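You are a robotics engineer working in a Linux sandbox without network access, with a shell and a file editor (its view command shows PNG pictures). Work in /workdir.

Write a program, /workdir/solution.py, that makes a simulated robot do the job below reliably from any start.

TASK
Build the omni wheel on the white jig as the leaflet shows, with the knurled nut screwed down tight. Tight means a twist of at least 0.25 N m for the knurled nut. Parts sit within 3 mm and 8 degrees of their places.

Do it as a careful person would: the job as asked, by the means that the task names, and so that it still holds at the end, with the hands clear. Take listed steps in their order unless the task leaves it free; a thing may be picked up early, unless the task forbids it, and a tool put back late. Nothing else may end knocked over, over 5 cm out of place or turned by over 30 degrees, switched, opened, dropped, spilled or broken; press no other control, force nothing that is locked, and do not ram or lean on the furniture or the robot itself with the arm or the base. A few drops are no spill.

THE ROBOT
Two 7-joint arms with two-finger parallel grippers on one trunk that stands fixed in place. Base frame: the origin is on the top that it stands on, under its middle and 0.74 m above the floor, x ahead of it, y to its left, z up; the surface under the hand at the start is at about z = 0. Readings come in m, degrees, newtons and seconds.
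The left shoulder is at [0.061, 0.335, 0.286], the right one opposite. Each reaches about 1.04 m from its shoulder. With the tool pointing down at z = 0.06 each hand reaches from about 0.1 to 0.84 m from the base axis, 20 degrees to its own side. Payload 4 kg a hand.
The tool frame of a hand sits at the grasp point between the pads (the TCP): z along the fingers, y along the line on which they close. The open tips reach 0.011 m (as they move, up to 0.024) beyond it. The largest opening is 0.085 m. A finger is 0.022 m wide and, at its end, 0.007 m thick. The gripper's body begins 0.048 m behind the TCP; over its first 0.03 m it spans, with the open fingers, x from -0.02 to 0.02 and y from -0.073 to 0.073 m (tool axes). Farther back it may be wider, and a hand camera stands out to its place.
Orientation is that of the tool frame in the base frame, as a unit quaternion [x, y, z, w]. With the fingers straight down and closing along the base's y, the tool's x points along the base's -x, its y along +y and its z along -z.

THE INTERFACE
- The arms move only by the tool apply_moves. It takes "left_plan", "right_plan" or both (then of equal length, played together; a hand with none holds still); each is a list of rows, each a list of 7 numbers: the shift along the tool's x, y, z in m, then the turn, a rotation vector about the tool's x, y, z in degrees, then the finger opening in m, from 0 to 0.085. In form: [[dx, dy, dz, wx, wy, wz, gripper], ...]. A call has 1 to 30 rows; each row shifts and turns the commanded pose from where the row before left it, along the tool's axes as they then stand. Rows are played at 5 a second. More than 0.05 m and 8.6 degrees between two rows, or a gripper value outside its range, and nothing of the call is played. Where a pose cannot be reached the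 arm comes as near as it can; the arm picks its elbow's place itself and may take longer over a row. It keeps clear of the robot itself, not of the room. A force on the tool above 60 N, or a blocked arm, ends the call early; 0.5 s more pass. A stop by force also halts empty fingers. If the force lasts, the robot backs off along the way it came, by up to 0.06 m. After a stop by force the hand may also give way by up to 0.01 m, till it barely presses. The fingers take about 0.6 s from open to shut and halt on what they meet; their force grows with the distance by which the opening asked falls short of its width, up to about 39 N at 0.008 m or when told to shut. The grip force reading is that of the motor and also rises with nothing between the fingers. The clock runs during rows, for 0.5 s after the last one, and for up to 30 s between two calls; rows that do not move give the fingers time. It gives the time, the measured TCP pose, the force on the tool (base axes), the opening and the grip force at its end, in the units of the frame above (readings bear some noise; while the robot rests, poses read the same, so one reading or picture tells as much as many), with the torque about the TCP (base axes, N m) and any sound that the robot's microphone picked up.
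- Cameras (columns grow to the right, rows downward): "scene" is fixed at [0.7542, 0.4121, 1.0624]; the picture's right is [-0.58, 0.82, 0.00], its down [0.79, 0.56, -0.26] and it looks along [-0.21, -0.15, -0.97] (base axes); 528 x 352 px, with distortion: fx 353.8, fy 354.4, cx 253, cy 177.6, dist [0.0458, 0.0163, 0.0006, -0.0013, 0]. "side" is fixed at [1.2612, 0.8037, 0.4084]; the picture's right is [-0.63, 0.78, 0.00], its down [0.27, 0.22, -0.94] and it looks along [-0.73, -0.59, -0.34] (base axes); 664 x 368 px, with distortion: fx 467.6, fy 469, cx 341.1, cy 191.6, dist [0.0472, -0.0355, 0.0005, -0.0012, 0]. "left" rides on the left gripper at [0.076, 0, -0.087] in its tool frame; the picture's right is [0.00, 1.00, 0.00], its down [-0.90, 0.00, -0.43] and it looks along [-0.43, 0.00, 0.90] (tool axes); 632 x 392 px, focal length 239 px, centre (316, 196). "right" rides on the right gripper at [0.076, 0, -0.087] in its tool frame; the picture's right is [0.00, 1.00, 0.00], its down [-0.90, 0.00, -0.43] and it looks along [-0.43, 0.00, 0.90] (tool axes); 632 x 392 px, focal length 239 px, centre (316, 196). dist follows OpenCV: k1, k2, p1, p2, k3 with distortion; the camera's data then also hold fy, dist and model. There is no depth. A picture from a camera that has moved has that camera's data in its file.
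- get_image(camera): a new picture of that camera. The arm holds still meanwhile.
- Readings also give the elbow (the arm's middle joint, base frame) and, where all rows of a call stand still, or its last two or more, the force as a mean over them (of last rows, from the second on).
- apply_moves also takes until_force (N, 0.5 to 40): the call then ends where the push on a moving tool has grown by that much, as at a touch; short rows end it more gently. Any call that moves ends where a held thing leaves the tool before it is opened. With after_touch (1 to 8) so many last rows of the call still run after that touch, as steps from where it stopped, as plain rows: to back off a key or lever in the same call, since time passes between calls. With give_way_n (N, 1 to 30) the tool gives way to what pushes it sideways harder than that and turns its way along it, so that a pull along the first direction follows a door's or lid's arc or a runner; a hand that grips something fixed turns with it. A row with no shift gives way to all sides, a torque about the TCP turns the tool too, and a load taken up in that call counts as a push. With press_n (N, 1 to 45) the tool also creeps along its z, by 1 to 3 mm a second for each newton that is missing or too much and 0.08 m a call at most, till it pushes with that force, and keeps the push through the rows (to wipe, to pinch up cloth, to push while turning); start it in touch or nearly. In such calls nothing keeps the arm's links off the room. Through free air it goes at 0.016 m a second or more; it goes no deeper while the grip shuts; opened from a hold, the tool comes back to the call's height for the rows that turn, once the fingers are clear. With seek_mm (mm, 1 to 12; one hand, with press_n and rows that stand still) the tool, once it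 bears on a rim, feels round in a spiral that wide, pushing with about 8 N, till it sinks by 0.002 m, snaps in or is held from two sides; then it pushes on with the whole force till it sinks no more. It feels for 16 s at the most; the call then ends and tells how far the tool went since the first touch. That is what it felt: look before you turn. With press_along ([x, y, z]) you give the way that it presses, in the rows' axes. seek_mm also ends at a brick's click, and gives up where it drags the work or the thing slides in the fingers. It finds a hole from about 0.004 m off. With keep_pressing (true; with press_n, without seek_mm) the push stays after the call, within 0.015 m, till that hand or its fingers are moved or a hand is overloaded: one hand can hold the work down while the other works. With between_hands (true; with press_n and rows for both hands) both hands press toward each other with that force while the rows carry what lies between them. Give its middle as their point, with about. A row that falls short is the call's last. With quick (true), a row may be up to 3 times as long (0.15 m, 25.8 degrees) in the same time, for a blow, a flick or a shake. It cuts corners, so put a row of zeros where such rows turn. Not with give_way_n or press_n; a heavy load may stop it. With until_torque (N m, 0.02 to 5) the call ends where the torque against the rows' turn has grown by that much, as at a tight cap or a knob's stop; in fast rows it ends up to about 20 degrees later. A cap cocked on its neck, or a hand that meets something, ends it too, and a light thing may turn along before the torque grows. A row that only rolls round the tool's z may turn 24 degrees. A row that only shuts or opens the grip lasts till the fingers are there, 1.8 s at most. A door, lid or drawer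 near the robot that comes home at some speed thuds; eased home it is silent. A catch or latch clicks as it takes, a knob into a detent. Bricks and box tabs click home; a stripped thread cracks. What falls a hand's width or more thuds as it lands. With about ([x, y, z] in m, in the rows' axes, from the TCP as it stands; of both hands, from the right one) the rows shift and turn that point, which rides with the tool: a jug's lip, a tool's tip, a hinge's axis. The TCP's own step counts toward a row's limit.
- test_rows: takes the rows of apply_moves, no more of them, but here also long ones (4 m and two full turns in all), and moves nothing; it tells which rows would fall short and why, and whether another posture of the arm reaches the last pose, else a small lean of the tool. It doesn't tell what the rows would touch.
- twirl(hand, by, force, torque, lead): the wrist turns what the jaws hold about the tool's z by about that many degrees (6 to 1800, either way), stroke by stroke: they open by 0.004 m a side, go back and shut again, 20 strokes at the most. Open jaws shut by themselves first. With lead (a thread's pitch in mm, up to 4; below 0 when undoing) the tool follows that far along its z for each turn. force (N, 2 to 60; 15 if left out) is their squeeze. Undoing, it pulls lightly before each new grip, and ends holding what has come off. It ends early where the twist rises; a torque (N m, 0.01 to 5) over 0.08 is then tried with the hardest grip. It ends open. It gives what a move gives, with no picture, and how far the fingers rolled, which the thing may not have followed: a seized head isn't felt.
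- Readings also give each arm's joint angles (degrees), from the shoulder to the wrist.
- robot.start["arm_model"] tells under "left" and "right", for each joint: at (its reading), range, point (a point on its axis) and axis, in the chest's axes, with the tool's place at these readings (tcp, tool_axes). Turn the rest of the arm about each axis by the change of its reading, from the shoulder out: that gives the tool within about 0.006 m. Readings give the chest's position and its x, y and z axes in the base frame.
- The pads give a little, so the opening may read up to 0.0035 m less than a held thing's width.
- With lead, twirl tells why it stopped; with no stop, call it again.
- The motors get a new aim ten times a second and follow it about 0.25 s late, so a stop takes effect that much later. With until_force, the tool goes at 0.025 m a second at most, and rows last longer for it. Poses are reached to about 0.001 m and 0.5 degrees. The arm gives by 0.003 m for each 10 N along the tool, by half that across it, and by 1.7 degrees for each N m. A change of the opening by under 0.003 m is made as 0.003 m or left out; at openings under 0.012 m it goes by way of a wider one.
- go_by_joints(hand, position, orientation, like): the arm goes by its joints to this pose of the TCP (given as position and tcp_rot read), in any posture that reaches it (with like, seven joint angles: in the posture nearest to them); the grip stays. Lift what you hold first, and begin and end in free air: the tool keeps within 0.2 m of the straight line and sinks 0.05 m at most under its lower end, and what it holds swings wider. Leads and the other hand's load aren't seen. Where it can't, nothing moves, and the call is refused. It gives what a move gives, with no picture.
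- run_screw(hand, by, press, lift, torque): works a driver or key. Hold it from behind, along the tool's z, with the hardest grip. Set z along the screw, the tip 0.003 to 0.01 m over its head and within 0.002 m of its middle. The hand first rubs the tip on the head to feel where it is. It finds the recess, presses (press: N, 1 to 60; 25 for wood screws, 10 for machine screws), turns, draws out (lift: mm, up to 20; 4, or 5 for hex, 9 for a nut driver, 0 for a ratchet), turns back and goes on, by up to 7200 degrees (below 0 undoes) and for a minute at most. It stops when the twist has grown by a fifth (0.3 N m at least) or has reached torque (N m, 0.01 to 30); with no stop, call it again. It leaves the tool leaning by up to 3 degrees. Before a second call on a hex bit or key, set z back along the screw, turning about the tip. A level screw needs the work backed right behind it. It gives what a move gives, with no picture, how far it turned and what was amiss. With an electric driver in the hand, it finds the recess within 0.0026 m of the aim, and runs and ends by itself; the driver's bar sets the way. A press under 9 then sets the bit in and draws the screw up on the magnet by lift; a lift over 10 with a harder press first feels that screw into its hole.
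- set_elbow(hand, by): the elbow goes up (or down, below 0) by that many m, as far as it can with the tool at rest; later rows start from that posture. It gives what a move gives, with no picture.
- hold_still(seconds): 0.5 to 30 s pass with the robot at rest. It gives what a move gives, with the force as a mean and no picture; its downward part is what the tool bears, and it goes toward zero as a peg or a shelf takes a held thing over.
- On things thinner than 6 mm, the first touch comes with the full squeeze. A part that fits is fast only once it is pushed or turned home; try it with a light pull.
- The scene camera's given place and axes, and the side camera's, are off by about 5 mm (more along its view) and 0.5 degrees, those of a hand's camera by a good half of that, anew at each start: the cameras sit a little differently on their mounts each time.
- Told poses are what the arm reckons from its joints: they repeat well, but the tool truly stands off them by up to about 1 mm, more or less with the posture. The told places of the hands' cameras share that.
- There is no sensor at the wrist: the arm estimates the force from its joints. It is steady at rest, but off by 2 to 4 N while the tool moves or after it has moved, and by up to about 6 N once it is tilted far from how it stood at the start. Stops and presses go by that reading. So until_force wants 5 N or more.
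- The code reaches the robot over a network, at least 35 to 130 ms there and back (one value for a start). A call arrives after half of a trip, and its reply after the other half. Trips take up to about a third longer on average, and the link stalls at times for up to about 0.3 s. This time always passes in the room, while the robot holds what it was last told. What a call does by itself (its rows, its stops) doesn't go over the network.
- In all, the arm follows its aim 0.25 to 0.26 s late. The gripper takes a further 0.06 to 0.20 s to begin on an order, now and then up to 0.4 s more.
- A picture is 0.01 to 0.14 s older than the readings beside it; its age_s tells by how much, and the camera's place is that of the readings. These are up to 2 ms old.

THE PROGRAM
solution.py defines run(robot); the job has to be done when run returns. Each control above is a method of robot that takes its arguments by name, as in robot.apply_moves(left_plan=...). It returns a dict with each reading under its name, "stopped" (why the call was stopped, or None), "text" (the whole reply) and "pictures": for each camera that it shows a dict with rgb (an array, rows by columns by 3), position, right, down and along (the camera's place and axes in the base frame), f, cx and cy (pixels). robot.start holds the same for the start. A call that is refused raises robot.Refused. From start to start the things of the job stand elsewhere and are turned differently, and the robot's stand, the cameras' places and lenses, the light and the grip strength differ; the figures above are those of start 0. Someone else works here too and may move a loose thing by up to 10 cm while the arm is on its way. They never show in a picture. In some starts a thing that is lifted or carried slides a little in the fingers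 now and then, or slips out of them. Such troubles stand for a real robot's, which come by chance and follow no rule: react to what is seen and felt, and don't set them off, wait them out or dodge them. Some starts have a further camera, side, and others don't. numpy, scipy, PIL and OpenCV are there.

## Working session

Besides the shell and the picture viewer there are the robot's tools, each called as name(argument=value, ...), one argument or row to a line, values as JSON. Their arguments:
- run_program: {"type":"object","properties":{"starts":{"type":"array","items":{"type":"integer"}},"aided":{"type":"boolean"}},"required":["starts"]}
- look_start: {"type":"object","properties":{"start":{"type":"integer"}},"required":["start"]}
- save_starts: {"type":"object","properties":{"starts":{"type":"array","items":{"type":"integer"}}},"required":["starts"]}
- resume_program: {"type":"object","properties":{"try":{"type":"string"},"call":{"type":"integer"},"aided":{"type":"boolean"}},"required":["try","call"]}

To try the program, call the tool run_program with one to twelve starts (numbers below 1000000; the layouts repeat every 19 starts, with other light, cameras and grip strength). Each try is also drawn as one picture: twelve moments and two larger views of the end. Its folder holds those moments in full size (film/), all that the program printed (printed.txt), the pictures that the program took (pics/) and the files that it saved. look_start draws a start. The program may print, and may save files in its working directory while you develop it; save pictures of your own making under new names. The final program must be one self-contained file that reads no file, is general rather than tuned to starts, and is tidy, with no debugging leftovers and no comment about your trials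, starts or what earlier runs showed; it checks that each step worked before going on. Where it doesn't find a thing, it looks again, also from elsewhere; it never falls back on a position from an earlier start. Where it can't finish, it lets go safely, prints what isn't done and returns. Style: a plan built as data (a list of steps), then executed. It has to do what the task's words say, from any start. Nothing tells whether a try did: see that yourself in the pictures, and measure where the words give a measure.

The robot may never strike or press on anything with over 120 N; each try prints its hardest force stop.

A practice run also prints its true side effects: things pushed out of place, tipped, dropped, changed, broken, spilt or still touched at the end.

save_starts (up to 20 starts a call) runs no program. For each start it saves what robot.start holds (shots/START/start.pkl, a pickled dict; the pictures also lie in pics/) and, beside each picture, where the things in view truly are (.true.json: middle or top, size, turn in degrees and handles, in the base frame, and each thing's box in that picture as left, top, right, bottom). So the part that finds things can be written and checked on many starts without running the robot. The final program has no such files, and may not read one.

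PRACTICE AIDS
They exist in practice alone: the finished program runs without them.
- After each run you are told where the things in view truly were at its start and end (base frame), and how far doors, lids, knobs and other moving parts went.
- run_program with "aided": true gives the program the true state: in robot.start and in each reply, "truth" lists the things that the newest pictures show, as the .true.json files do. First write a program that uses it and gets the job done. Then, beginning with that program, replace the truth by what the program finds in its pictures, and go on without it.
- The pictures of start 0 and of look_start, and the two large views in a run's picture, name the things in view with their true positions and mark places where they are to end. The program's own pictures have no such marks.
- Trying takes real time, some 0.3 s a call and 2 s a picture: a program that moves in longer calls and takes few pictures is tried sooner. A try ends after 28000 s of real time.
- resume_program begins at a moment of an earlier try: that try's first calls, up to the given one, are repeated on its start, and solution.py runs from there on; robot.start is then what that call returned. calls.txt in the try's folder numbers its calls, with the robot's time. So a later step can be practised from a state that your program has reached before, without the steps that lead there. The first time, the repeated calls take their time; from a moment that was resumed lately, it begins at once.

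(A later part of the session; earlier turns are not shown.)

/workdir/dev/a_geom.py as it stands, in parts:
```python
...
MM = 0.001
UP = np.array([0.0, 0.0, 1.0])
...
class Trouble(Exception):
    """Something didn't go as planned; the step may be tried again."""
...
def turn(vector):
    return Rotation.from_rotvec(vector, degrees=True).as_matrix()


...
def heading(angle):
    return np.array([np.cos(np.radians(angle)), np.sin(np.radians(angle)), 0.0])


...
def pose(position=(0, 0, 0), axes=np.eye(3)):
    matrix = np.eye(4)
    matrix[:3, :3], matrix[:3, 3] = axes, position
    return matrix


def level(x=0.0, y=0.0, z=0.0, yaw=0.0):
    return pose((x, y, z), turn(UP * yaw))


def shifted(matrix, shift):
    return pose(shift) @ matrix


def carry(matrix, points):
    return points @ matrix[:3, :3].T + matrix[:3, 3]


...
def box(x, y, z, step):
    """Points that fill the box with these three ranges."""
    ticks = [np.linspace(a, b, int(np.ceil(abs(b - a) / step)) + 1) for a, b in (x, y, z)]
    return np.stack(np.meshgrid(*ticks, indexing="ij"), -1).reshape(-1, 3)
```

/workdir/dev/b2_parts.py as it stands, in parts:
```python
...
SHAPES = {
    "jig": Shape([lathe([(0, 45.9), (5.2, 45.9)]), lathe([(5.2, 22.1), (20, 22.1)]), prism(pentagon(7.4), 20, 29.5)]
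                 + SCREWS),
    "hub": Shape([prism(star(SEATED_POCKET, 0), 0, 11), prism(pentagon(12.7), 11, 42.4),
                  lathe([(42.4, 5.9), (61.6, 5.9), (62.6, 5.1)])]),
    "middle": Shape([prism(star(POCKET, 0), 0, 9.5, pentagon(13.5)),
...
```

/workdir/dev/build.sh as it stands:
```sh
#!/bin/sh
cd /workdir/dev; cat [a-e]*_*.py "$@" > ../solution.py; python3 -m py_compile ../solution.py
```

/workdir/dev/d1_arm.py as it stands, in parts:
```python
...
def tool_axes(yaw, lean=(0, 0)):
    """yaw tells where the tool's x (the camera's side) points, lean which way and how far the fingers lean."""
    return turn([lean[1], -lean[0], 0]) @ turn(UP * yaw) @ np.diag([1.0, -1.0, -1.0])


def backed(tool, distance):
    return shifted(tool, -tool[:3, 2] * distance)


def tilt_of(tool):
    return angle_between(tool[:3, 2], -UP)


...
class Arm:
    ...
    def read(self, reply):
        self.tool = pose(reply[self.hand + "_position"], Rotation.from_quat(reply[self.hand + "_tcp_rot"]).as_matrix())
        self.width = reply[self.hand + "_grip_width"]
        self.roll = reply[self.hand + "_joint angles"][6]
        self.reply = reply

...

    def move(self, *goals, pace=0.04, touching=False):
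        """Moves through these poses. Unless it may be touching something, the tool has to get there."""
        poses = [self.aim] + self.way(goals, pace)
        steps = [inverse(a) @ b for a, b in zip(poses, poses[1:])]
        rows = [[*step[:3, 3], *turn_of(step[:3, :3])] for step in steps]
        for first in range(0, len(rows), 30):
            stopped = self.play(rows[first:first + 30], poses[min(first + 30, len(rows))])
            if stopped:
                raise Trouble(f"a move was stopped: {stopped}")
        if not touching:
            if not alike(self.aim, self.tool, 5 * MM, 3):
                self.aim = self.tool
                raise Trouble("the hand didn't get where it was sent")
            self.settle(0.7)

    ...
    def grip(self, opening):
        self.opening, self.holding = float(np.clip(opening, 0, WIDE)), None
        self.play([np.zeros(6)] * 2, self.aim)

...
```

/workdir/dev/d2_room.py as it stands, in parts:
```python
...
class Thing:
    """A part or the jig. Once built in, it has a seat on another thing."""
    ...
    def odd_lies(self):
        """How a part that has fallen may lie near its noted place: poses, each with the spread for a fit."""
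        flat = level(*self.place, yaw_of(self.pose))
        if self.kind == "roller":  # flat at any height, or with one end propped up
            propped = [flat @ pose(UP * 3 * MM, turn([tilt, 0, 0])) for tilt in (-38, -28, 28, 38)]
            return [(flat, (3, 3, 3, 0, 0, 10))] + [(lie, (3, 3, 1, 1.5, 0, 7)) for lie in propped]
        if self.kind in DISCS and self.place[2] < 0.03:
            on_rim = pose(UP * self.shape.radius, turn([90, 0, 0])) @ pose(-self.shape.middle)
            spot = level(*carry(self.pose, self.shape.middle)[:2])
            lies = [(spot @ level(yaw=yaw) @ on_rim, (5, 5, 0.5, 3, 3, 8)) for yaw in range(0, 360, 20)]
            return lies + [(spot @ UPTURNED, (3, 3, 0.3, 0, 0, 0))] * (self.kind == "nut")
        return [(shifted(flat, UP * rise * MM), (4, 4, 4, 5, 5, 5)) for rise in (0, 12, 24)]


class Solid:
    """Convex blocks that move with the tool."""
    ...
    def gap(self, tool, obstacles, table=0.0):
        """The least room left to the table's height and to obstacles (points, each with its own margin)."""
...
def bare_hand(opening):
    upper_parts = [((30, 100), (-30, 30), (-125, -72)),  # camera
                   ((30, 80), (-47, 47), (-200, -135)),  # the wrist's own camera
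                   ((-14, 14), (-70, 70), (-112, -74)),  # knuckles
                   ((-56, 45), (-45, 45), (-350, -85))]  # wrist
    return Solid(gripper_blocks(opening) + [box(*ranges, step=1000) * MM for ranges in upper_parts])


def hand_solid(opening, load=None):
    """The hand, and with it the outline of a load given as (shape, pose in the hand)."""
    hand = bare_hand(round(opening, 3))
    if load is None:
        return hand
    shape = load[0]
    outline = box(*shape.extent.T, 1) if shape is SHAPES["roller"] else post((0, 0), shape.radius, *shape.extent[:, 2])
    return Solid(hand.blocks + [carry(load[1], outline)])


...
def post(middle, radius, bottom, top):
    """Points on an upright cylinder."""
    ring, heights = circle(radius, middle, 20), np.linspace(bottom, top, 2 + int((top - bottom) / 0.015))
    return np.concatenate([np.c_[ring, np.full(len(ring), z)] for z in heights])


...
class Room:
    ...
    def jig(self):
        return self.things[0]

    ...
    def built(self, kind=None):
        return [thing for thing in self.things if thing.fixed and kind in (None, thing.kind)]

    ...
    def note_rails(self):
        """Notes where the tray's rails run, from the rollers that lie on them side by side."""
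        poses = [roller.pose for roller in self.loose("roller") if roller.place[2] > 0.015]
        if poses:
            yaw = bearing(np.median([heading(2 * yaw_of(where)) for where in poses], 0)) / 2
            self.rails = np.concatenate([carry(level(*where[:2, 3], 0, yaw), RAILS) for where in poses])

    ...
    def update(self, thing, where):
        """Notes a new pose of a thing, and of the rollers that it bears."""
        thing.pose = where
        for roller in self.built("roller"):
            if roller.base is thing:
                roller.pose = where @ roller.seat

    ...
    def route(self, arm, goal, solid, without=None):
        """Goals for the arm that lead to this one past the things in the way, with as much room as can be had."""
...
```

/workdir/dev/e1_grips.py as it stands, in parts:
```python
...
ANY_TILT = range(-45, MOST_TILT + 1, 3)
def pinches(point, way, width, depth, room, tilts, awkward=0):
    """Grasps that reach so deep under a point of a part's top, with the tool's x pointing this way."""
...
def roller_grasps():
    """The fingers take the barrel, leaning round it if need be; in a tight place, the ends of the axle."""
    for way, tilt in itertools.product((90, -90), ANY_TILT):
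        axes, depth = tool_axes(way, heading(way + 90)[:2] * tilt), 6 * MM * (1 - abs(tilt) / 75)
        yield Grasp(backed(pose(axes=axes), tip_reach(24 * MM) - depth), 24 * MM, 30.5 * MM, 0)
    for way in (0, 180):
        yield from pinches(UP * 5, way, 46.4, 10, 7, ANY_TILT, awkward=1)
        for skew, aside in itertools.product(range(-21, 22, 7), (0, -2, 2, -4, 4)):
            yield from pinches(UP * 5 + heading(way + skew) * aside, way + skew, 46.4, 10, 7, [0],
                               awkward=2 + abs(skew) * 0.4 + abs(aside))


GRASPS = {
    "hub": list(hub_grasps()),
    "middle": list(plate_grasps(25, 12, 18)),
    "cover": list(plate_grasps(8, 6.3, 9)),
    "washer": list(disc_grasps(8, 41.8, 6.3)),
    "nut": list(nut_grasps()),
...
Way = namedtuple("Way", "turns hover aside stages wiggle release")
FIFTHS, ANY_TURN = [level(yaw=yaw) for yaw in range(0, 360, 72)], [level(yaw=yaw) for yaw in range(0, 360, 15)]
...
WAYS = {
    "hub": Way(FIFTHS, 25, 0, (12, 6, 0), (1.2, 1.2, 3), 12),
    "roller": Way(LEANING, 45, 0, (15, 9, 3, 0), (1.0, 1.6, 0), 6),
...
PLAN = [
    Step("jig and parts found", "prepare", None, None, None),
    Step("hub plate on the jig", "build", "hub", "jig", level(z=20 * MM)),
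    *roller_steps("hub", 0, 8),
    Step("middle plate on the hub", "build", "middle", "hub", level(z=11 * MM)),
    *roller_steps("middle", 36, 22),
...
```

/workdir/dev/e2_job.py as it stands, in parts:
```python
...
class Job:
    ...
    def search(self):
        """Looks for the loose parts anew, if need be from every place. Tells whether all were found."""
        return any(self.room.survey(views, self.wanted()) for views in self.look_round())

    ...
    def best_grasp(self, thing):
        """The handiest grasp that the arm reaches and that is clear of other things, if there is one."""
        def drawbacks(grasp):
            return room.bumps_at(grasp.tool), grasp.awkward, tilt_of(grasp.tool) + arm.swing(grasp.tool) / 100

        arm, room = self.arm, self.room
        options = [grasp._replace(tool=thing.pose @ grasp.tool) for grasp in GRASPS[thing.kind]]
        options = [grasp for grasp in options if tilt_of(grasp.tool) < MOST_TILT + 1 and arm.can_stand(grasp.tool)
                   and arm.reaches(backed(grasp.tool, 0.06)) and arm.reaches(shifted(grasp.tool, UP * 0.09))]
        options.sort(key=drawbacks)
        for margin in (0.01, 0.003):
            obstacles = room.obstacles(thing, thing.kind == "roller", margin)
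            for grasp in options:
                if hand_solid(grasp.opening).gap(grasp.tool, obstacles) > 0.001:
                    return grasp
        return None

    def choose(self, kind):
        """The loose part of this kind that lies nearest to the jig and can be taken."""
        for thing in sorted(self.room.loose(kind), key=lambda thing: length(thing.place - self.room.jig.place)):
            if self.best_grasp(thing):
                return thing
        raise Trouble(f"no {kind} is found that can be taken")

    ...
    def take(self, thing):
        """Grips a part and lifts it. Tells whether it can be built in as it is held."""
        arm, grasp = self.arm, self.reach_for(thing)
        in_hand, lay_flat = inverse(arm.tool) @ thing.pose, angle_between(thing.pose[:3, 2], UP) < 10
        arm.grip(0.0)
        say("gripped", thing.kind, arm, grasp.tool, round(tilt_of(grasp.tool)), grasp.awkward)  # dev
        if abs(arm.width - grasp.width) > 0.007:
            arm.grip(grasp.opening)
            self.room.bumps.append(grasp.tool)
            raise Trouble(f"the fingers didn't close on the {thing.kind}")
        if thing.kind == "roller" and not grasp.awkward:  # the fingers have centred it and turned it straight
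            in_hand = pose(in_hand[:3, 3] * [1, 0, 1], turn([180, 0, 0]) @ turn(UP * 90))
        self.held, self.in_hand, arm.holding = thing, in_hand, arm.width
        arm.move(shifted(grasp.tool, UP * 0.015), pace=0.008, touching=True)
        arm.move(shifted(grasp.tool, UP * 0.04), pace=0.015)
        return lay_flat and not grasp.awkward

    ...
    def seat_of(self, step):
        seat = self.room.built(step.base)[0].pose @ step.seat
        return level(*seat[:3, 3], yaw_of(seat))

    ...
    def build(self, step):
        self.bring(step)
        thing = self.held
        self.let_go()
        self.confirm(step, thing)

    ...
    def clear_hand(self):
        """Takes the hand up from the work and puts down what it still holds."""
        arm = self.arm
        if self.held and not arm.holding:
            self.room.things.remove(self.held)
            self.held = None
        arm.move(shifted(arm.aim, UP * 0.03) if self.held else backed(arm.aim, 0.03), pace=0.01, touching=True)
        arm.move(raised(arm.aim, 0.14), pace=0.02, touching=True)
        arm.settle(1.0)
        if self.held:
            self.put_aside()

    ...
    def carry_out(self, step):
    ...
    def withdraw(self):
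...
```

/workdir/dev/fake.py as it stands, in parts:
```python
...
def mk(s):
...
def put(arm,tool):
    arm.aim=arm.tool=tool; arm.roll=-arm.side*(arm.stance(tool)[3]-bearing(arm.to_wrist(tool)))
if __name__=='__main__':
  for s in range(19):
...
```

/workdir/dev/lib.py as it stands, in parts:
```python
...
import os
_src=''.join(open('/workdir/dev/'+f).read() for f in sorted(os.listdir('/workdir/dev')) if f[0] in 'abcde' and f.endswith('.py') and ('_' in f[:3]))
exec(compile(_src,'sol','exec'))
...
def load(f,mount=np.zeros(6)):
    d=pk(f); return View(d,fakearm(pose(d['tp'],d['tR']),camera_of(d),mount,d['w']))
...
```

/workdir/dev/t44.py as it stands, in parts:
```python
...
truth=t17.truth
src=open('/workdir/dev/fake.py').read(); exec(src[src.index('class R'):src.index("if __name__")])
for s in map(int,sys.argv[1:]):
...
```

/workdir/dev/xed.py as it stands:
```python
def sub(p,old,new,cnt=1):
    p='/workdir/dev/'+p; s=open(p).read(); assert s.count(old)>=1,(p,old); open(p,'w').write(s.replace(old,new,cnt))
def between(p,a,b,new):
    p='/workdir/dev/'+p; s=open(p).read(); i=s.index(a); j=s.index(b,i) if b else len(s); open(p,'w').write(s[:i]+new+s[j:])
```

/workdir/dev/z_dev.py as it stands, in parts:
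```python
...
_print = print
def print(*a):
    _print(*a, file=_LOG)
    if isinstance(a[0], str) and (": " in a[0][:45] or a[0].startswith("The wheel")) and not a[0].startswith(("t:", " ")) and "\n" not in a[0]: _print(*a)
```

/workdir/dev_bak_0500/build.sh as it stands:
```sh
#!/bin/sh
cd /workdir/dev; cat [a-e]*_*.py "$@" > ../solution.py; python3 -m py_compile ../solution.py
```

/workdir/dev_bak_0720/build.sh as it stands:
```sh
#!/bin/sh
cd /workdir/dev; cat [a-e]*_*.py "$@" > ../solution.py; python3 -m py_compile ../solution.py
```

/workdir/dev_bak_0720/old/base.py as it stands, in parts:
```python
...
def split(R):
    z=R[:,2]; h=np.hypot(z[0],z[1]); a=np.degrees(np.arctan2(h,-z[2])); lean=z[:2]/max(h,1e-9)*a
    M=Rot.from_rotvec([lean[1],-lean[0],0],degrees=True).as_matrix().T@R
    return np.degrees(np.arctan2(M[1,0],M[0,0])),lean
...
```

View /workdir/t.png

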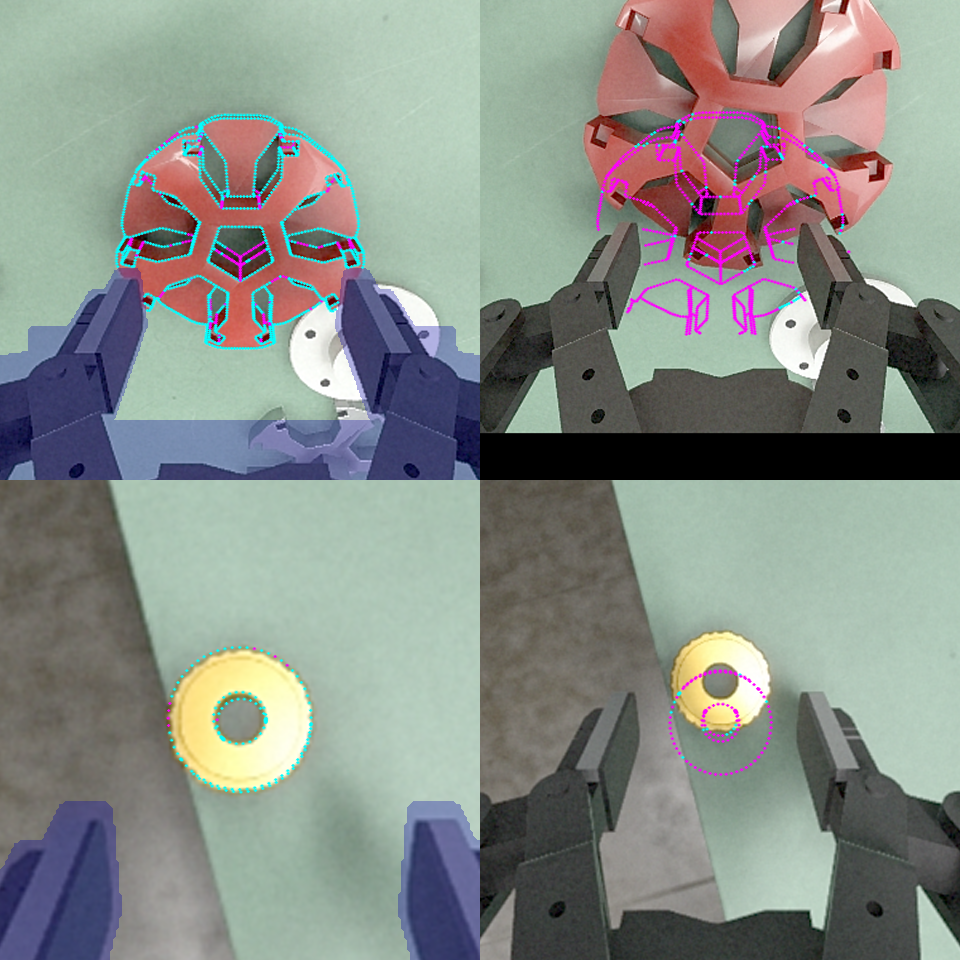

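```bash
cd /workdir/dev; cat > /tmp/e.py <<'E'
from xed import *
sub('d1_arm.py','''    def move(self, *goals, pace=0.04, touching=False):''','''    def move(self, *goals, pace=0.04, touching=False, **options):''')
sub('d1_arm.py','''poses[min(first + 30, len(rows))])
''','''poses[min(first + 30, len(rows))], **options)
''')
sub('e2_job.py','''        if abs(arm.width - grasp.width) > 0.007:
            arm.grip(grasp.opening)
            self.room.bumps.append(grasp.tool)
            raise Trouble(f"the fingers didn't close on the {thing.kind}")
        if thing.kind == "roller" and not grasp.awkward:  # the fingers have centred it and turned it straight
            in_hand = pose(in_hand[:3, 3] * [1, 0, 1], turn([180, 0, 0]) @ turn(UP * 90))
        self.held, self.in_hand, arm.holding = thing, in_hand, arm.width
        arm.move(shifted(grasp.tool, UP * 0.015), pace=0.008, touching=True)
        arm.move(shifted(grasp.tool, UP * 0.04), pace=0.015)
''','''        try:
            if not -7 * MM < arm.width - grasp.width < 3.5 * MM:
                raise Trouble(f"the fingers didn't close on the {thing.kind}")
            arm.holding = arm.width
            arm.move(shifted(grasp.tool, UP * 0.015), pace=0.005, touching=True, until_force=20)
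        except Trouble:
            arm.grip(grasp.opening)
            self.room.bumps.append(grasp.tool)
            raise
        if thing.kind == "roller" and not grasp.awkward:  # the fingers have centred it and turned it straight
            in_hand = pose(in_hand[:3, 3] * [1, 0, 1], turn([180, 0, 0]) @ turn(UP * 90))
        self.held, self.in_hand = thing, in_hand
        arm.move(shifted(grasp.tool, UP * 0.04), pace=0.015)
''')
sub('e2_job.py','''            self.room.things.remove(self.held)
            self.held = None
''','''            self.room.things.remove(self.held)
            self.held = None
            arm.grip(arm.width + 0.006)
''')
sub('d2_room.py','''    """The hand, and with it the outline of a load given as (shape, pose in the hand)."""
    hand = bare_hand(round(opening, 3))
    if load is None:
        return hand
    shape = load[0]
    outline = box(*shape.extent.T, 1) if shape is SHAPES["roller"] else post((0, 0), shape.radius, *shape.extent[:, 2])
    return Solid(hand.blocks + [carry(load[1], outline)])
''','''    """The hand, and with it the outline of a load given as (shape, pose in the hand), with room to slide down."""
    hand = bare_hand(round(opening, 3))
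    if load is None:
        return hand
    shape, in_hand = load
    outline = box(*shape.extent.T, 1) if shape is SHAPES["roller"] else post((0, 0), shape.radius, *shape.extent[:, 2])
    outline = carry(in_hand, outline)
    return Solid(hand.blocks + [np.r_[outline, outline + [0, 0, 0.01]]])
''')
sub('d2_room.py','''        if self.kind == "roller":  # flat at any height, or with one end propped up
            propped = [flat @ pose(UP * 3 * MM, turn([tilt, 0, 0])) for tilt in (-38, -28, 28, 38)]
            return [(flat, (3, 3, 3, 0, 0, 10))] + [(lie, (3, 3, 1, 1.5, 0, 7)) for lie in propped]
''','''        if self.kind == "roller":  # flat at any height and turn, or with one end propped up
            propped = [flat @ pose(UP * 3 * MM, turn([tilt, 0, 0])) for tilt in (-38, -28, 28, 38)]
            return ([(flat @ level(yaw=yaw), (3, 3, 3, 0, 0, 10)) for yaw in range(0, 180, 30)]
                    + [(lie, (3, 3, 1, 1.5, 0, 7)) for lie in propped])
''')
sub('e1_grips.py','''        for skew, aside in itertools.product(range(-21, 22, 7), (0, -2, 2, -4, 4)):
            yield from pinches(UP * 5 + heading(way + skew) * aside, way + skew, 46.4, 10, 7, [0],
                               awkward=2 + abs(skew) * 0.4 + abs(aside))
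''','''        for skew, aside in itertools.product(range(-35, 36, 7), (0, -2, 2, -4, 4)):
            yield from pinches(UP * 5 + heading(way + skew) * aside, way + skew, 46.4 - skew ** 2 / 250, 10, 7,
                               (0, -10, 10, -20, 20), awkward=2 + abs(skew) * 0.4 + abs(aside))
''')
sub('e1_grips.py','''Way(FIFTHS, 25, 0, (12, 6, 0)''','''Way(FIFTHS, 35, 0, (12, 6, 0)''')
E
PYTHONPATH=. python3 /tmp/e.py; grep -m1 "^mount" ../runs/034_start510/log.txt;  grep -m1 "^mount" ../runs/034_start503/log.txt; grep "measure hub\|measure middle" ../runs/034_start510/log.txt | tail -1;  grep "measure hub\|measure middle" ../runs/034_start503/log.txt | tail -1; grep "measure hub" ../runs/034_start510/log.txt | tail -1;  grep "measure hub" ../runs/034_start503/log.txt | tail -1; awk '$2>481 && $2<495' ../runs/034_start503/calls.txt
```

```text
mount [ 0.26  3.07 -2.49  0.08 -0.11  0.23] [505.16 201.8   -0.  ] 36.043210663274316
mount [-0.67  0.64 -7.42 -0.11  0.16 -0.1 ] [505.63 202.24  -0.  ] 36.015355463041324
  v57 measure middle [505.3 201.2  30.8] yaw 36.9 d [-0.6 -0.4 -0.  -0.   0.   0.6] q 0.73 n 941
  v69 measure middle [506.2 201.7  30.7] yaw 35.8 d [-0.1 -0.3 -0.1 -0.  -0.   0. ] q 0.79 n 1059
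  v44 measure hub [505.3 202.1  19.8] yaw 35.8 d [ 0.1  0.2  0.2  0.  -0.   0. ] q 0.74 n 534
  v44 measure hub [505.9 201.8  19.3] yaw 35.8 d [-0.5 -0.6  0.3  0.1 -0.  -0.1] q 0.79 n 642
333 482.1 s apply_moves
334 482.2 s get_image
335 483.4 s get_image
336 483.5 s get_image
337 484.9 s apply_moves
338 485.9 s apply_moves
339 490.8 s apply_moves
340 492.8 s apply_moves
341 492.9 s get_image
```

```bash
cd /workdir/dev; cat > mkprobe.sh <<'E'
#!/bin/sh
# mkprobe.sh RUN NDONE [LAST]: resumes with the first NDONE steps done
cd /workdir/dev; M=$(grep -m1 "^mount" ../runs/$1/log.txt)
cat > z_probe.py <<F

def run(robot):
    import re
    robot.start.update({k: v for k, v in robot.hold_still(seconds=1.0).items() if k != "pictures"})
    robot.start["pictures"] = {c: robot.get_image(camera=c)["pictures"][c] for c in ("left", "right", "scene")}
    job = Job(robot); room = job.room
    m = re.search(r"mount \[(.*?)\] \[(.*?)\] (\S+)", "$M"); p = np.array(m[2].split(), float) * MM
    job.arm = arm = next(a for a in job.arms if a.side == np.sign(p[1]))
    arm.mount = np.array(m[1].split(), float) * [MM, MM, MM, 1, 1, 1]
    room.things = [Thing("jig", level(*p, float(m[3])))]
    xs = np.arange(5) * 0.0523 + (0.636 if arm.side < 0 else 0.156)
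    room.things += [Thing("roller", level(x, y * arm.side, 0.018)) for x in xs for y in (0.1748, 0.2596)]
    room.note_rails(); room.things = room.things[:1]
    for step in PLAN[1:$2]:
        thing = Thing(step.kind, job.seat_of(step)); thing.base, thing.seat = room.built(step.base)[0], step.seat
        room.things.append(thing)
    job.to_do = list(PLAN[$2:])
    job.search()
    while len(job.to_do) > len(PLAN) - ${3:-17} and job.carry_out(job.to_do[0]):
        job.to_do.pop(0)
    job.withdraw()
    _print("left:", len(job.to_do), arm.reply["t"])
F
sh build.sh z_dev.py z_probe.py
E
sh mkprobe.sh 034_start510 12 13; python3 -c "
exec(open('/workdir/dev/lib.py').read())
print([(k,s.name) for k,s in enumerate(PLAN)], len(GRASPS['roller']))"
```

```text
[(0, 'jig and parts found'), (1, 'hub plate on the jig'), (2, 'roller 1 in the hub plate'), (3, 'roller 2 in the hub plate'), (4, 'roller 3 in the hub plate'), (5, 'roller 4 in the hub plate'), (6, 'roller 5 in the hub plate'), (7, 'middle plate on the hub'), (8, 'roller 1 in the middle plate'), (9, 'roller 2 in the middle plate'), (10, 'roller 3 in the middle plate'), (11, 'roller 4 in the middle plate'), (12, 'roller 5 in the middle plate'), (13, 'cover plate on the middle plate'), (14, 'washer on the stud'), (15, 'nut started on the stud'), (16, 'nut screwed down tight')] 698
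```

resume_program(
  try="034_start510",
  call=309,
)

```text
start 510: the program ran to its end; ended at 516 s after 51 calls; force stops 0; side effects: none; picture: runs/035_start510/film.png
truly, at the start (base frame, m): hub plate middle [0.539, 0.308, 0.031], turned -127.0 degrees; middle plate middle [0.548, 0.103, 0.013], turned 9.0 degrees; cover plate middle [0.863, 0.312, 0.004], turned 5.0 degrees; thrust washer middle [0.702, 0.255, 0.004], turned -6.0 degrees; wheel roller middle [0.364, 0.259, 0.018], turned 180.0 degrees; wheel roller middle [0.312, 0.259, 0.018], turned 180.0 degrees; wheel roller middle [0.26, 0.259, 0.018], turned 180.0 degrees; wheel roller middle [0.208, 0.259, 0.018], turned -180.0 degrees; wheel roller middle [0.156, 0.259, 0.018], turned -180.0 degrees; wheel roller middle [0.364, 0.175, 0.018], turned 180.0 degrees; wheel roller middle [0.312, 0.175, 0.018], turned 180.0 degrees; wheel roller middle [0.26, 0.175, 0.018], turned 180.0 degrees; wheel roller middle [0.208, 0.175, 0.018], turned -180.0 degrees; wheel roller middle [0.156, 0.175, 0.018], turned -180.0 degrees; knurled nut middle [0.854, 0.11, 0.007], turned -127.0 degrees; leaflet middle [0.499, -0.144, 0.133], turned -169.0 degrees
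truly, at the end (base frame, m): hub plate middle [0.507, 0.202, 0.051], turned 180.0 degrees; middle plate middle [0.505, 0.202, 0.044], turned -36.0 degrees; cover plate middle [0.863, 0.312, 0.004], turned 5.0 degrees; thrust washer middle [0.702, 0.255, 0.004], turned -6.0 degrees; wheel roller middle [0.49, 0.251, 0.028], turned -72.0 degrees; wheel roller middle [0.49, 0.154, 0.028], turned -108.0 degrees; wheel roller middle [0.546, 0.172, 0.028], turned 144.0 degrees; wheel roller middle [0.464, 0.231, 0.053], turned -36.0 degrees; wheel roller middle [0.521, 0.154, 0.053], turned -72.0 degrees; wheel roller middle [0.546, 0.231, 0.028], turned -145.0 degrees; wheel roller middle [0.455, 0.202, 0.028], turned 180.0 degrees; wheel roller middle [0.555, 0.202, 0.053], turned 0.0 degrees; wheel roller middle [0.521, 0.25, 0.053], turned -108.0 degrees; wheel roller middle [0.464, 0.173, 0.053], turned -144.0 degrees; knurled nut middle [0.854, 0.11, 0.007], turned -127.0 degrees; leaflet middle [0.499, -0.144, 0.133], turned -169.0 degrees
left: 4 515.8
```

```bash
cd /workdir; grep -v " id \|^leaflet\|down 0.008" runs/035_start510/log.txt | cut -c1-170; cd dev; sh mkprobe.sh 034_start503 11 13
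```

```text
survey [] [('washer', 703, 256, 0, 0), ('nut', 855, 110, 0, 0), ('cover', 861, 312, 0, 5), ('roller', 279, 175, 18, 122)]
STEP roller 5 in the middle plate 450.8
  v4 measure roller [278.2 173.2  17.9] yaw 127.9 d [-1.4  2.  -0.1  0.   0.   6.2] q 0.49 n 142
    down 0.0  err [-0.2 -0.1  0.4] F [1.2, 0.2, 0.8] w 0.05 g 0.1 t 467.7 
    gripped roller (0, 15.200000000000001) err [-0.1  0.   0.5] F [2.0, -0.8, 1.3] w 0.044 g 28.9 t 469.6 [ 16  32 -25 139  49  18  -5]
  v5 held roller [279.4  99.3  51.5] yaw 117.2 d [0.7 0.6 0.5 0.  0.3 0.4] q 0.50 n 124
  v5 wide roller [279.5 100.4  50.1] yaw 118.1 d [-0.4  0.5  1.9  0.  11.4  0. ] q 0.71 n 123
      SLID
    lower 7  err [-0.2  0.6 -0.7] F [2.9, 0.4, 0.9] w 0.044 g 28.7 t 477.9 
    lower 3  err [ 0.5  0.2 -0.2] F [1.2, -2.5, 1.8] w 0.044 g 28.5 t 478.9 
    lower 0  err [ 0.3  0.  -0. ] F [2.6, 0.2, 0.3] w 0.044 g 28.8 t 479.9 
    let go roller  err [ 0.2  0.  -0. ] F [2.6, 0.2, 0.5] w 0.0508 g 0.0 t 481.1 [ 30  42 -33 121  43  42  -4]
  v6 measure roller [278.3 102.2  11.8] yaw 116.0 d [ 2.8  0.5 -0.2  0.   0.  -1.6] q 0.68 n 141
    down 0.0  err [-0.1  0.3 -0.3] F [1.6, 1.3, -0.7] w 0.0307 g 0.0 t 491.6 
    gripped roller (0, 0) err [-0.1  0.4 -0.4] F [1.0, 0.9, 0.6] w 0.0232 g 28.3 t 492.8 [ 12  43 -47 130  63  34  45]
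  v7 held roller [555.4 201.   98.4] yaw -0.1 d [-0.5  0.2  0.3  0.   0.4  0. ] q 0.54 n 83
  v7 wide roller [555.3 201.3  98.1] yaw -0.2 d [-0.7  0.2  0.6  0.   0.6  0. ] q 0.55 n 84
  v7 measure middle [504.9 200.5  30.9] yaw 37.1 d [-1.  -0.9 -0.1 -0.1  0.   1. ] q 0.72 n 724
    lower 9  err [ 0.3 -0.1 -0.5] F [1.3, 0.4, 0.0] w 0.0232 g 29.3 t 505.5 
    lower 3  err [ 0.4 -0.3 -0.4] F [1.1, -0.7, -0.3] w 0.0232 g 29.3 t 506.7 
    lower 0  err [-0.2 -0.1 -0.2] F [1.5, 0.1, -1.0] w 0.0232 g 29.0 t 507.7 
    let go roller  err [-0.1 -0.2 -0.1] F [1.0, -0.6, -0.1] w 0.0293 g 0.0 t 508.9 [ -6  62 -43  66  30  81  56]
  v8 measure middle [504.7 200.5  30.5] yaw 35.9 d [-0.1  0.1 -0.3 -0.1 -0.  -1.2] q 0.75 n 805
  v8 measure roller [555.3 200.4  52.6] yaw -0.2 d [ 0.1  0.  -0.  -0.1  0.  -0. ] q 0.54 n 117
   seat miss [ 0.1   0.04 -0.02]
```

resume_program(
  try="034_start503",
  call=339,
)

```text
start 503: the program ran to its end; ended at 629 s after 96 calls; force stops 0; side effects: none; picture: runs/036_start503/film.png
truly, at the start (base frame, m): hub plate middle [0.552, 0.298, 0.031], turned 125.0 degrees; middle plate middle [0.554, 0.104, 0.013], turned 144.0 degrees; cover plate middle [0.881, 0.071, 0.004], turned -172.0 degrees; thrust washer middle [0.715, 0.081, 0.004], turned -119.0 degrees; wheel roller middle [0.365, 0.259, 0.018], turned 180.0 degrees; wheel roller middle [0.312, 0.259, 0.018], turned 180.0 degrees; wheel roller middle [0.261, 0.259, 0.018], turned 180.0 degrees; wheel roller middle [0.208, 0.259, 0.018], turned 180.0 degrees; wheel roller middle [0.156, 0.259, 0.018], turned 180.0 degrees; wheel roller middle [0.365, 0.175, 0.018], turned 180.0 degrees; wheel roller middle [0.312, 0.175, 0.018], turned 180.0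 degrees; wheel roller middle [0.261, 0.175, 0.018], turned 180.0 degrees; wheel roller middle [0.208, 0.175, 0.018], turned 180.0 degrees; wheel roller middle [0.156, 0.175, 0.018], turned 180.0 degrees; knurled nut middle [0.975, 0.208, 0.007], turned 95.0 degrees; leaflet middle [0.525, -0.152, 0.133], turned -171.0 degrees
truly, at the end (base frame, m): hub plate middle [0.506, 0.2, 0.051], turned 107.0 degrees; middle plate middle [0.506, 0.202, 0.044], turned 108.0 degrees; cover plate middle [0.881, 0.071, 0.004], turned -172.0 degrees; thrust washer middle [0.715, 0.081, 0.004], turned -119.0 degrees; wheel roller middle [0.49, 0.25, 0.028], turned -73.0 degrees; wheel roller middle [0.489, 0.154, 0.028], turned -109.0 degrees; wheel roller middle [0.522, 0.25, 0.053], turned 72.0 degrees; wheel roller middle [0.186, 0.26, 0.017], turned 55.0 degrees; wheel roller middle [0.155, 0.259, 0.018], turned -180.0 degrees; wheel roller middle [0.546, 0.231, 0.028], turned -145.0 degrees; wheel roller middle [0.455, 0.203, 0.028], turned 179.0 degrees; wheel roller middle [0.545, 0.172, 0.028], turned 144.0 degrees; wheel roller middle [0.465, 0.232, 0.053], turned -36.0 degrees; wheel roller middle [0.465, 0.172, 0.053], turned -144.0 degrees; knurled nut middle [0.975, 0.208, 0.007], turned 95.0 degrees; leaflet middle [0.525, -0.152, 0.133], turned -171.0 degrees
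roller 4 in the middle plate: no roller is found that can be taken
roller 4 in the middle plate: the roller can't be reached
roller 4 in the middle plate: no roller is found that can be taken
roller 4 in the middle plate: no roller is found that can be taken
roller 4 in the middle plate: no roller is found that can be taken
roller 4 in the middle plate: the roller can't be reached
roller 4 in the middle plate: no roller is found that can be taken
roller 4 in the middle plate: no roller is found that can be taken
left: 6 629.4
```

```bash
cd /workdir; grep "survey\|measure\|ODD" runs/036_start503/log.txt | cut -c1-170 | head -20; cat > /tmp/g.py <<'E'
import sys; sys.path.insert(0,'dev')
exec(open('/workdir/dev/lib.py').read())
import t17
truth=t17.truth
src=open('/workdir/dev/fake.py').read(); exec(src[src.index('class R'):src.index("if __name__")])
job=mk(503%19); arm=job.arm; room=job.room; room.note_rails()
room.things=[t for t in room.things if t.kind!='roller']
a=Thing('roller',level(0.186,0.26,0.017,55)); b=Thing('roller',level(0.155,0.259,0.018,0)); room.things+=[a,b]
put(arm,pose(room.jig.place+UP*0.13,tool_axes(0)))
for t in (a,b):
    g=job.best_grasp(t); print(g and (round(tilt_of(g.tool)),g[1:]))
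GRASPS['roller']=[g for way in (90,-90) for s in (0,-4,4) for g in pinches(UP*12+heading(90)*s,way,22,6.5,6,ANY_TILT,awkward=5+abs(s))]
for t in (a,b):
    g=job.best_grasp(t); print(g and (round(tilt_of(g.tool)),g[1:]))
E
python3 /tmp/g.py
```

```text
survey [] [('nut', 975, 209, 0, 0), ('washer', 715, 82, 0, 0), ('roller', 155, 259, 18, 3), ('roller', 187, 259, 18, 18), ('cover', 883, 73, 0, 45)]
survey [] [('nut', 975, 210, 0, 0), ('washer', 715, 82, 0, 0), ('roller', 193, 262, 18, 0), ('roller', 156, 258, 18, 1), ('cover', 882, 73, 0, 45)]
  v8 measure roller [187.1 260.5  18. ] yaw 55.6 d [-3.9  4.  -0.   0.   0.  -4. ] q 0.67 n 118
      ODD tilt 0
survey [] [('nut', 975, 211, 0, 0), ('washer', 715, 83, 0, 0), ('roller', 187, 260, 18, 15), ('roller', 156, 259, 18, 3), ('cover', 883, 72, 0, 44)]
survey [] [('nut', 976, 209, 0, 0), ('washer', 715, 82, 0, 0), ('roller', 189, 259, 18, 27), ('roller', 155, 258, 18, 3), ('cover', 884, 72, 0, 45)]
survey [] [('nut', 976, 210, 0, 0), ('washer', 715, 82, 0, 0), ('roller', 186, 259, 18, 18), ('roller', 156, 258, 18, 4), ('cover', 883, 73, 0, 45)]
survey [] [('nut', 976, 210, 0, 0), ('washer', 715, 82, 0, 0), ('roller', 189, 261, 18, 2), ('roller', 156, 259, 18, 4), ('cover', 882, 73, 0, 45)]
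  v25 measure roller [187.1 259.9  17.5] yaw 53.8 d [-2.5 -0.3 -0.5  0.   0.  22.1] q 0.65 n 118
      ODD tilt 0
survey [] [('nut', 975, 209, 0, 0), ('washer', 715, 82, 0, 0), ('roller', 189, 260, 18, 24), ('roller', 156, 258, 18, 3), ('cover', 882, 73, 0, 45)]
survey [] [('nut', 975, 210, 0, 0), ('washer', 715, 82, 0, 0), ('roller', 186, 260, 18, 18), ('roller', 156, 259, 18, 3), ('cover', 883, 72, 0, 45)]
None
(27, (0.0464, 0.0534, 2))
(18, (0.022, 0.028, 6))
(30, (0.022, 0.028, 10))
```

```bash
cd /workdir/dev; cat > /tmp/e.py <<'E'
from xed import *
sub('e1_grips.py','''    """The fingers take the barrel, leaning round it if need be; in a tight place, the ends of the axle."""''','''    """The fingers take the barrel, leaning round it if need be; in a tight place the axle's ends, or only the top."""''')
sub('e1_grips.py','''awkward=2 + abs(skew) * 0.4 + abs(aside))
''','''awkward=2 + abs(skew) * 0.4 + abs(aside))
    for way, aside in itertools.product((90, -90), (0, -4, 4)):
        yield from pinches(UP * 12 + heading(90) * aside, way, 22, 6.5, 6, ANY_TILT, awkward=25 + abs(aside))
''')
sub('e2_job.py','''                if hand_solid(grasp.opening).gap(grasp.tool, obstacles) > 0.001:
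''','''                if all(hand_solid(width).gap(grasp.tool, obstacles) > 0.001 for width in (grasp.opening, grasp.width)):
''')
E
PYTHONPATH=. python3 /tmp/e.py; sh mkprobe.sh 034_start503 11 13
cat > t45.py <<'E'
import sys,os; sys.path.insert(0,'dev')
D=sys.argv[1]
exec(open('/workdir/dev/lib.py').read().replace('/workdir/dev/',D+'/').replace("'/workdir/dev'",repr(D)))
import t17
truth=t17.truth
src=open('/workdir/dev/fake.py').read(); exec(src[src.index('class R'):src.index("if __name__")])
for s in range(19):
    job=mk(s); arm=job.arm; out=[]; room=job.room; room.note_rails()
    for step in PLAN:
        if not step.kind: continue
        put(arm,pose(room.jig.place+UP*0.13,tool_axes(0)))
        try:
            th=job.choose(step.kind); g=job.best_grasp(th); 
            goals=room.route(arm,backed(g.tool,0.06),hand_solid(g.opening)); out.append((round(tilt_of(g.tool)),g.awkward))
        except Trouble as e: out.append(str(e)); continue
        th.base=room.built(step.base)[0]; th.seat=step.seat; th.pose=job.seat_of(step)
    print(s,out)
E
cd /workdir; (OMP_NUM_THREADS=1 python3 dev/t45.py /workdir/dev > /tmp/new.txt & OMP_NUM_THREADS=1 python3 dev/t45.py /workdir/dev_bak_0720 > /tmp/old.txt; wait); wc -l /tmp/old.txt /tmp/new.txt; diff /tmp/old.txt /tmp/new.txt
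```

```text
  19 /tmp/old.txt
  19 /tmp/new.txt
  38 total
```

resume_program(
  try="034_start503",
  call=339,
)

```text
start 503: the program ran to its end; ended at 657 s after 107 calls; force stops 0; side effects: none; picture: runs/037_start503/film.png
truly, at the start (base frame, m): hub plate middle [0.552, 0.298, 0.031], turned 125.0 degrees; middle plate middle [0.554, 0.104, 0.013], turned 144.0 degrees; cover plate middle [0.881, 0.071, 0.004], turned -172.0 degrees; thrust washer middle [0.715, 0.081, 0.004], turned -119.0 degrees; wheel roller middle [0.365, 0.259, 0.018], turned 180.0 degrees; wheel roller middle [0.312, 0.259, 0.018], turned 180.0 degrees; wheel roller middle [0.261, 0.259, 0.018], turned 180.0 degrees; wheel roller middle [0.208, 0.259, 0.018], turned 180.0 degrees; wheel roller middle [0.156, 0.259, 0.018], turned 180.0 degrees; wheel roller middle [0.365, 0.175, 0.018], turned 180.0 degrees; wheel roller middle [0.312, 0.175, 0.018], turned 180.0 degrees; wheel roller middle [0.261, 0.175, 0.018], turned 180.0 degrees; wheel roller middle [0.208, 0.175, 0.018], turned 180.0 degrees; wheel roller middle [0.156, 0.175, 0.018], turned 180.0 degrees; knurled nut middle [0.975, 0.208, 0.007], turned 95.0 degrees; leaflet middle [0.525, -0.152, 0.133], turned -171.0 degrees
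truly, at the end (base frame, m): hub plate middle [0.506, 0.2, 0.051], turned 107.0 degrees; middle plate middle [0.506, 0.202, 0.044], turned 108.0 degrees; cover plate middle [0.881, 0.071, 0.004], turned -172.0 degrees; thrust washer middle [0.715, 0.081, 0.004], turned -119.0 degrees; wheel roller middle [0.49, 0.25, 0.028], turned -73.0 degrees; wheel roller middle [0.49, 0.154, 0.028], turned -108.0 degrees; wheel roller middle [0.521, 0.25, 0.053], turned 72.0 degrees; wheel roller middle [0.521, 0.154, 0.053], turned 108.0 degrees; wheel roller middle [0.556, 0.201, 0.053], turned -179.0 degrees; wheel roller middle [0.546, 0.231, 0.028], turned -144.0 degrees; wheel roller middle [0.455, 0.202, 0.028], turned 179.0 degrees; wheel roller middle [0.546, 0.172, 0.028], turned 144.0 degrees; wheel roller middle [0.465, 0.232, 0.053], turned -36.0 degrees; wheel roller middle [0.465, 0.172, 0.053], turned -144.0 degrees; knurled nut middle [0.975, 0.208, 0.007], turned 95.0 degrees; leaflet middle [0.525, -0.152, 0.133], turned -171.0 degrees
roller 4 in the middle plate: the fingers didn't close on the roller
roller 4 in the middle plate: the roller can't be reached
left: 4 656.6
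```

```bash
cd /workdir; grep -v " id \|^leaflet\|down 0.008\|lower [379] " runs/037_start503/log.txt | cut -c1-170; cp -r dev dev_bak_1000
```

```text
survey [] [('nut', 976, 209, 0, 0), ('washer', 716, 82, 0, 0), ('roller', 193, 262, 18, 1), ('roller', 156, 258, 18, 4), ('cover', 882, 72, 0, 45)]
STEP roller 4 in the middle plate 499.5
  v4 measure roller [187.4 260.1  18.3] yaw 53.5 d [-3.9  3.9  0.3  0.   0.  -7.1] q 0.62 n 120
      ODD tilt 0
  v5 measure roller [188.2 258.8  18.2] yaw 54.9 d [-0.7 -1.4 -0.1  0.   0.   1.4] q 0.66 n 134
    down 0.0  err [-0.5 -0.1  0.2] F [-2.3, 1.2, -1.8] w 0.0278 g 0.1 t 517.2 
    gripped roller (18, 26) err [ 0.9 -0.9  2. ] F [0.6, -1.0, 5.3] w 0.0 g 15.4 t 518.6 [  5  34 -35 142  34  33 -35]
roller 4 in the middle plate: the fingers didn't close on the roller
  snap v6
survey [] [('nut', 974, 210, 0, 0), ('washer', 715, 83, 0, 0), ('roller', 186, 261, 18, 13), ('roller', 155, 258, 18, 3), ('cover', 884, 73, 0, 45)]
  v10 measure roller [184.7 257.1  20.9] yaw -2.4 d [ -2.4  -3.2  -0.1  -0.7   0.  -15.1] q 0.43 n 144
      ODD tilt 39
roller 4 in the middle plate: the roller can't be reached
  snap v11
survey [] [('nut', 976, 210, 0, 0), ('washer', 716, 82, 0, 0), ('roller', 156, 259, 18, 3), ('roller', 187, 260, 18, 16), ('cover', 883, 73, 0, 45)]
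  v15 measure roller [186.7 260.6  16.6] yaw 53.8 d [ 0.5  0.9 -1.4  0.   0.   7.8] q 0.54 n 139
      ODD tilt 0
  v16 measure roller [186.6 259.8  16.7] yaw 55.7 d [-0.7 -0.5  0.1  0.   0.   2. ] q 0.62 n 138
    down 0.0  err [0.2 0.4 0.1] F [-0.6, 2.2, -3.3] w 0.0278 g 0.0 t 582.2 
    gripped roller (27, 26) err [ 0.3  0.1 -0. ] F [0.4, -0.2, -2.7] w 0.0181 g 24.6 t 583.6 [  8  39 -32 135  27  42 -29]
  v17 held roller [190.8  84.9  52.1] yaw 24.5 d [ 0.7 -0.7 -0.1  0.  -0.7 -0.4] q 0.67 n 110
  v17 wide roller [190.5  85.6  51.6] yaw 24.6 d [ 0.2 -0.7  0.8  0.  -2.4 -0.4] q 0.72 n 108
    lower 0  err [ 0.2 -0.8  0. ] F [-0.3, 0.4, -2.2] w 0.0178 g 24.7 t 595.1 
    let go roller  err [ 0.3  0.  -0.2] F [-0.3, 0.2, -2.4] w 0.0244 g 0.1 t 596.3 [ 38  49 -39 111  30  60 -29]
  v18 measure roller [187.9  83.7  11.9] yaw 24.7 d [-2.4 -0.3 -0.1  0.   0.   0.4] q 0.76 n 141
    down 0.0  err [-0.   0.1  0. ] F [-0.8, 1.5, -0.1] w 0.0303 g 0.2 t 605.0 
    gripped roller (0, 0) err [-0.   0.1 -0.1] F [-0.9, 1.5, 0.0] w 0.0233 g 24.9 t 606.4 [ 43  34 -26 137  52  19 -50]
  v19 held roller [520.6 154.   98.2] yaw 108.1 d [ 0.  -0.1  0.3  0.   0.3 -0.1] q 0.52 n 86
  v19 wide roller [524.8 153.9 102.4] yaw 108.0 d [ 4.  -0.1 -4.1  0.   3.9  0. ] q 0.50 n 85
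  v19 measure middle [506.3 202.3  30.7] yaw 35.8 d [ 0.6 -0.3 -0.3  0.  -0.  -0.2] q 0.77 n 868
    lower 0  err [-0.  -0.2  0.4] F [0.8, 0.4, -2.9] w 0.0233 g 24.9 t 619.9 
    let go roller  err [0.2 0.1 0.1] F [-0.2, 0.9, -2.2] w 0.0292 g 0.0 t 621.1 [ 21  50 -14  79  24  68 -62]
  v20 measure middle [506.5 202.1  30.7] yaw 35.8 d [ 0.1 -0.4 -0.  -0.  -0.   0. ] q 0.78 n 969
  v20 measure roller [522.  153.9  52.7] yaw -72.3 d [ 0.   0.  -0.   0.   0.  -0.1] q 0.63 n 118
   seat miss [ 0.05  0.01 -0.02]
STEP roller 5 in the middle plate 623.7
  v21 measure roller [155.8 259.2  18. ] yaw -1.3 d [ 0.3  0.7 -0.   0.   0.  -4.2] q 0.64 n 138
    down 0.0  err [0.  0.3 0.5] F [0.3, -0.2, -1.8] w 0.0292 g 0.1 t 631.3 
    gripped roller (27, 0) err [0.2 0.3 0.5] F [1.1, -0.6, -1.2] w 0.0237 g 24.8 t 632.7 [  11   36   -8  142   -6   28 -100]
  v22 held roller [556.5 202.5  98.2] yaw -179.5 d [-0.1 -0.2  0.   0.   0.1 -0.6] q 0.68 n 87
  v22 wide roller [556.5 202.6  98.3] yaw -179.5 d [-0.1 -0.2 -0.   0.   0.4 -0.6] q 0.67 n 87
  v22 measure middle [506.1 202.2  30.6] yaw 35.9 d [-0.3  0.4 -0.1  0.  -0.   0.1] q 0.80 n 726
    lower 0  err [-0.1 -0.2 -0.2] F [-1.2, 1.4, -0.4] w 0.0237 g 24.9 t 648.2 
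    let go roller  err [-0.  -0.  -0.2] F [-0.1, 0.7, -1.2] w 0.0296 g 0.1 t 649.4 [  10   55   -4   66   -1   77 -101]
  v23 measure middle [506.1 202.4  30.7] yaw 36.2 d [ 0.1  0.1  0.1  0.  -0.   0.4] q 0.77 n 850
  v23 measure roller [557.  202.1  52.8] yaw 0.4 d [ 0.4 -0.4 -0.   0.1  0.   0.1] q 0.61 n 119
   seat miss [ 0.37 -0.38 -0.01]
```

```bash
cd /workdir/dev; sh build.sh z_dev.py
```

```text
(no output)
```

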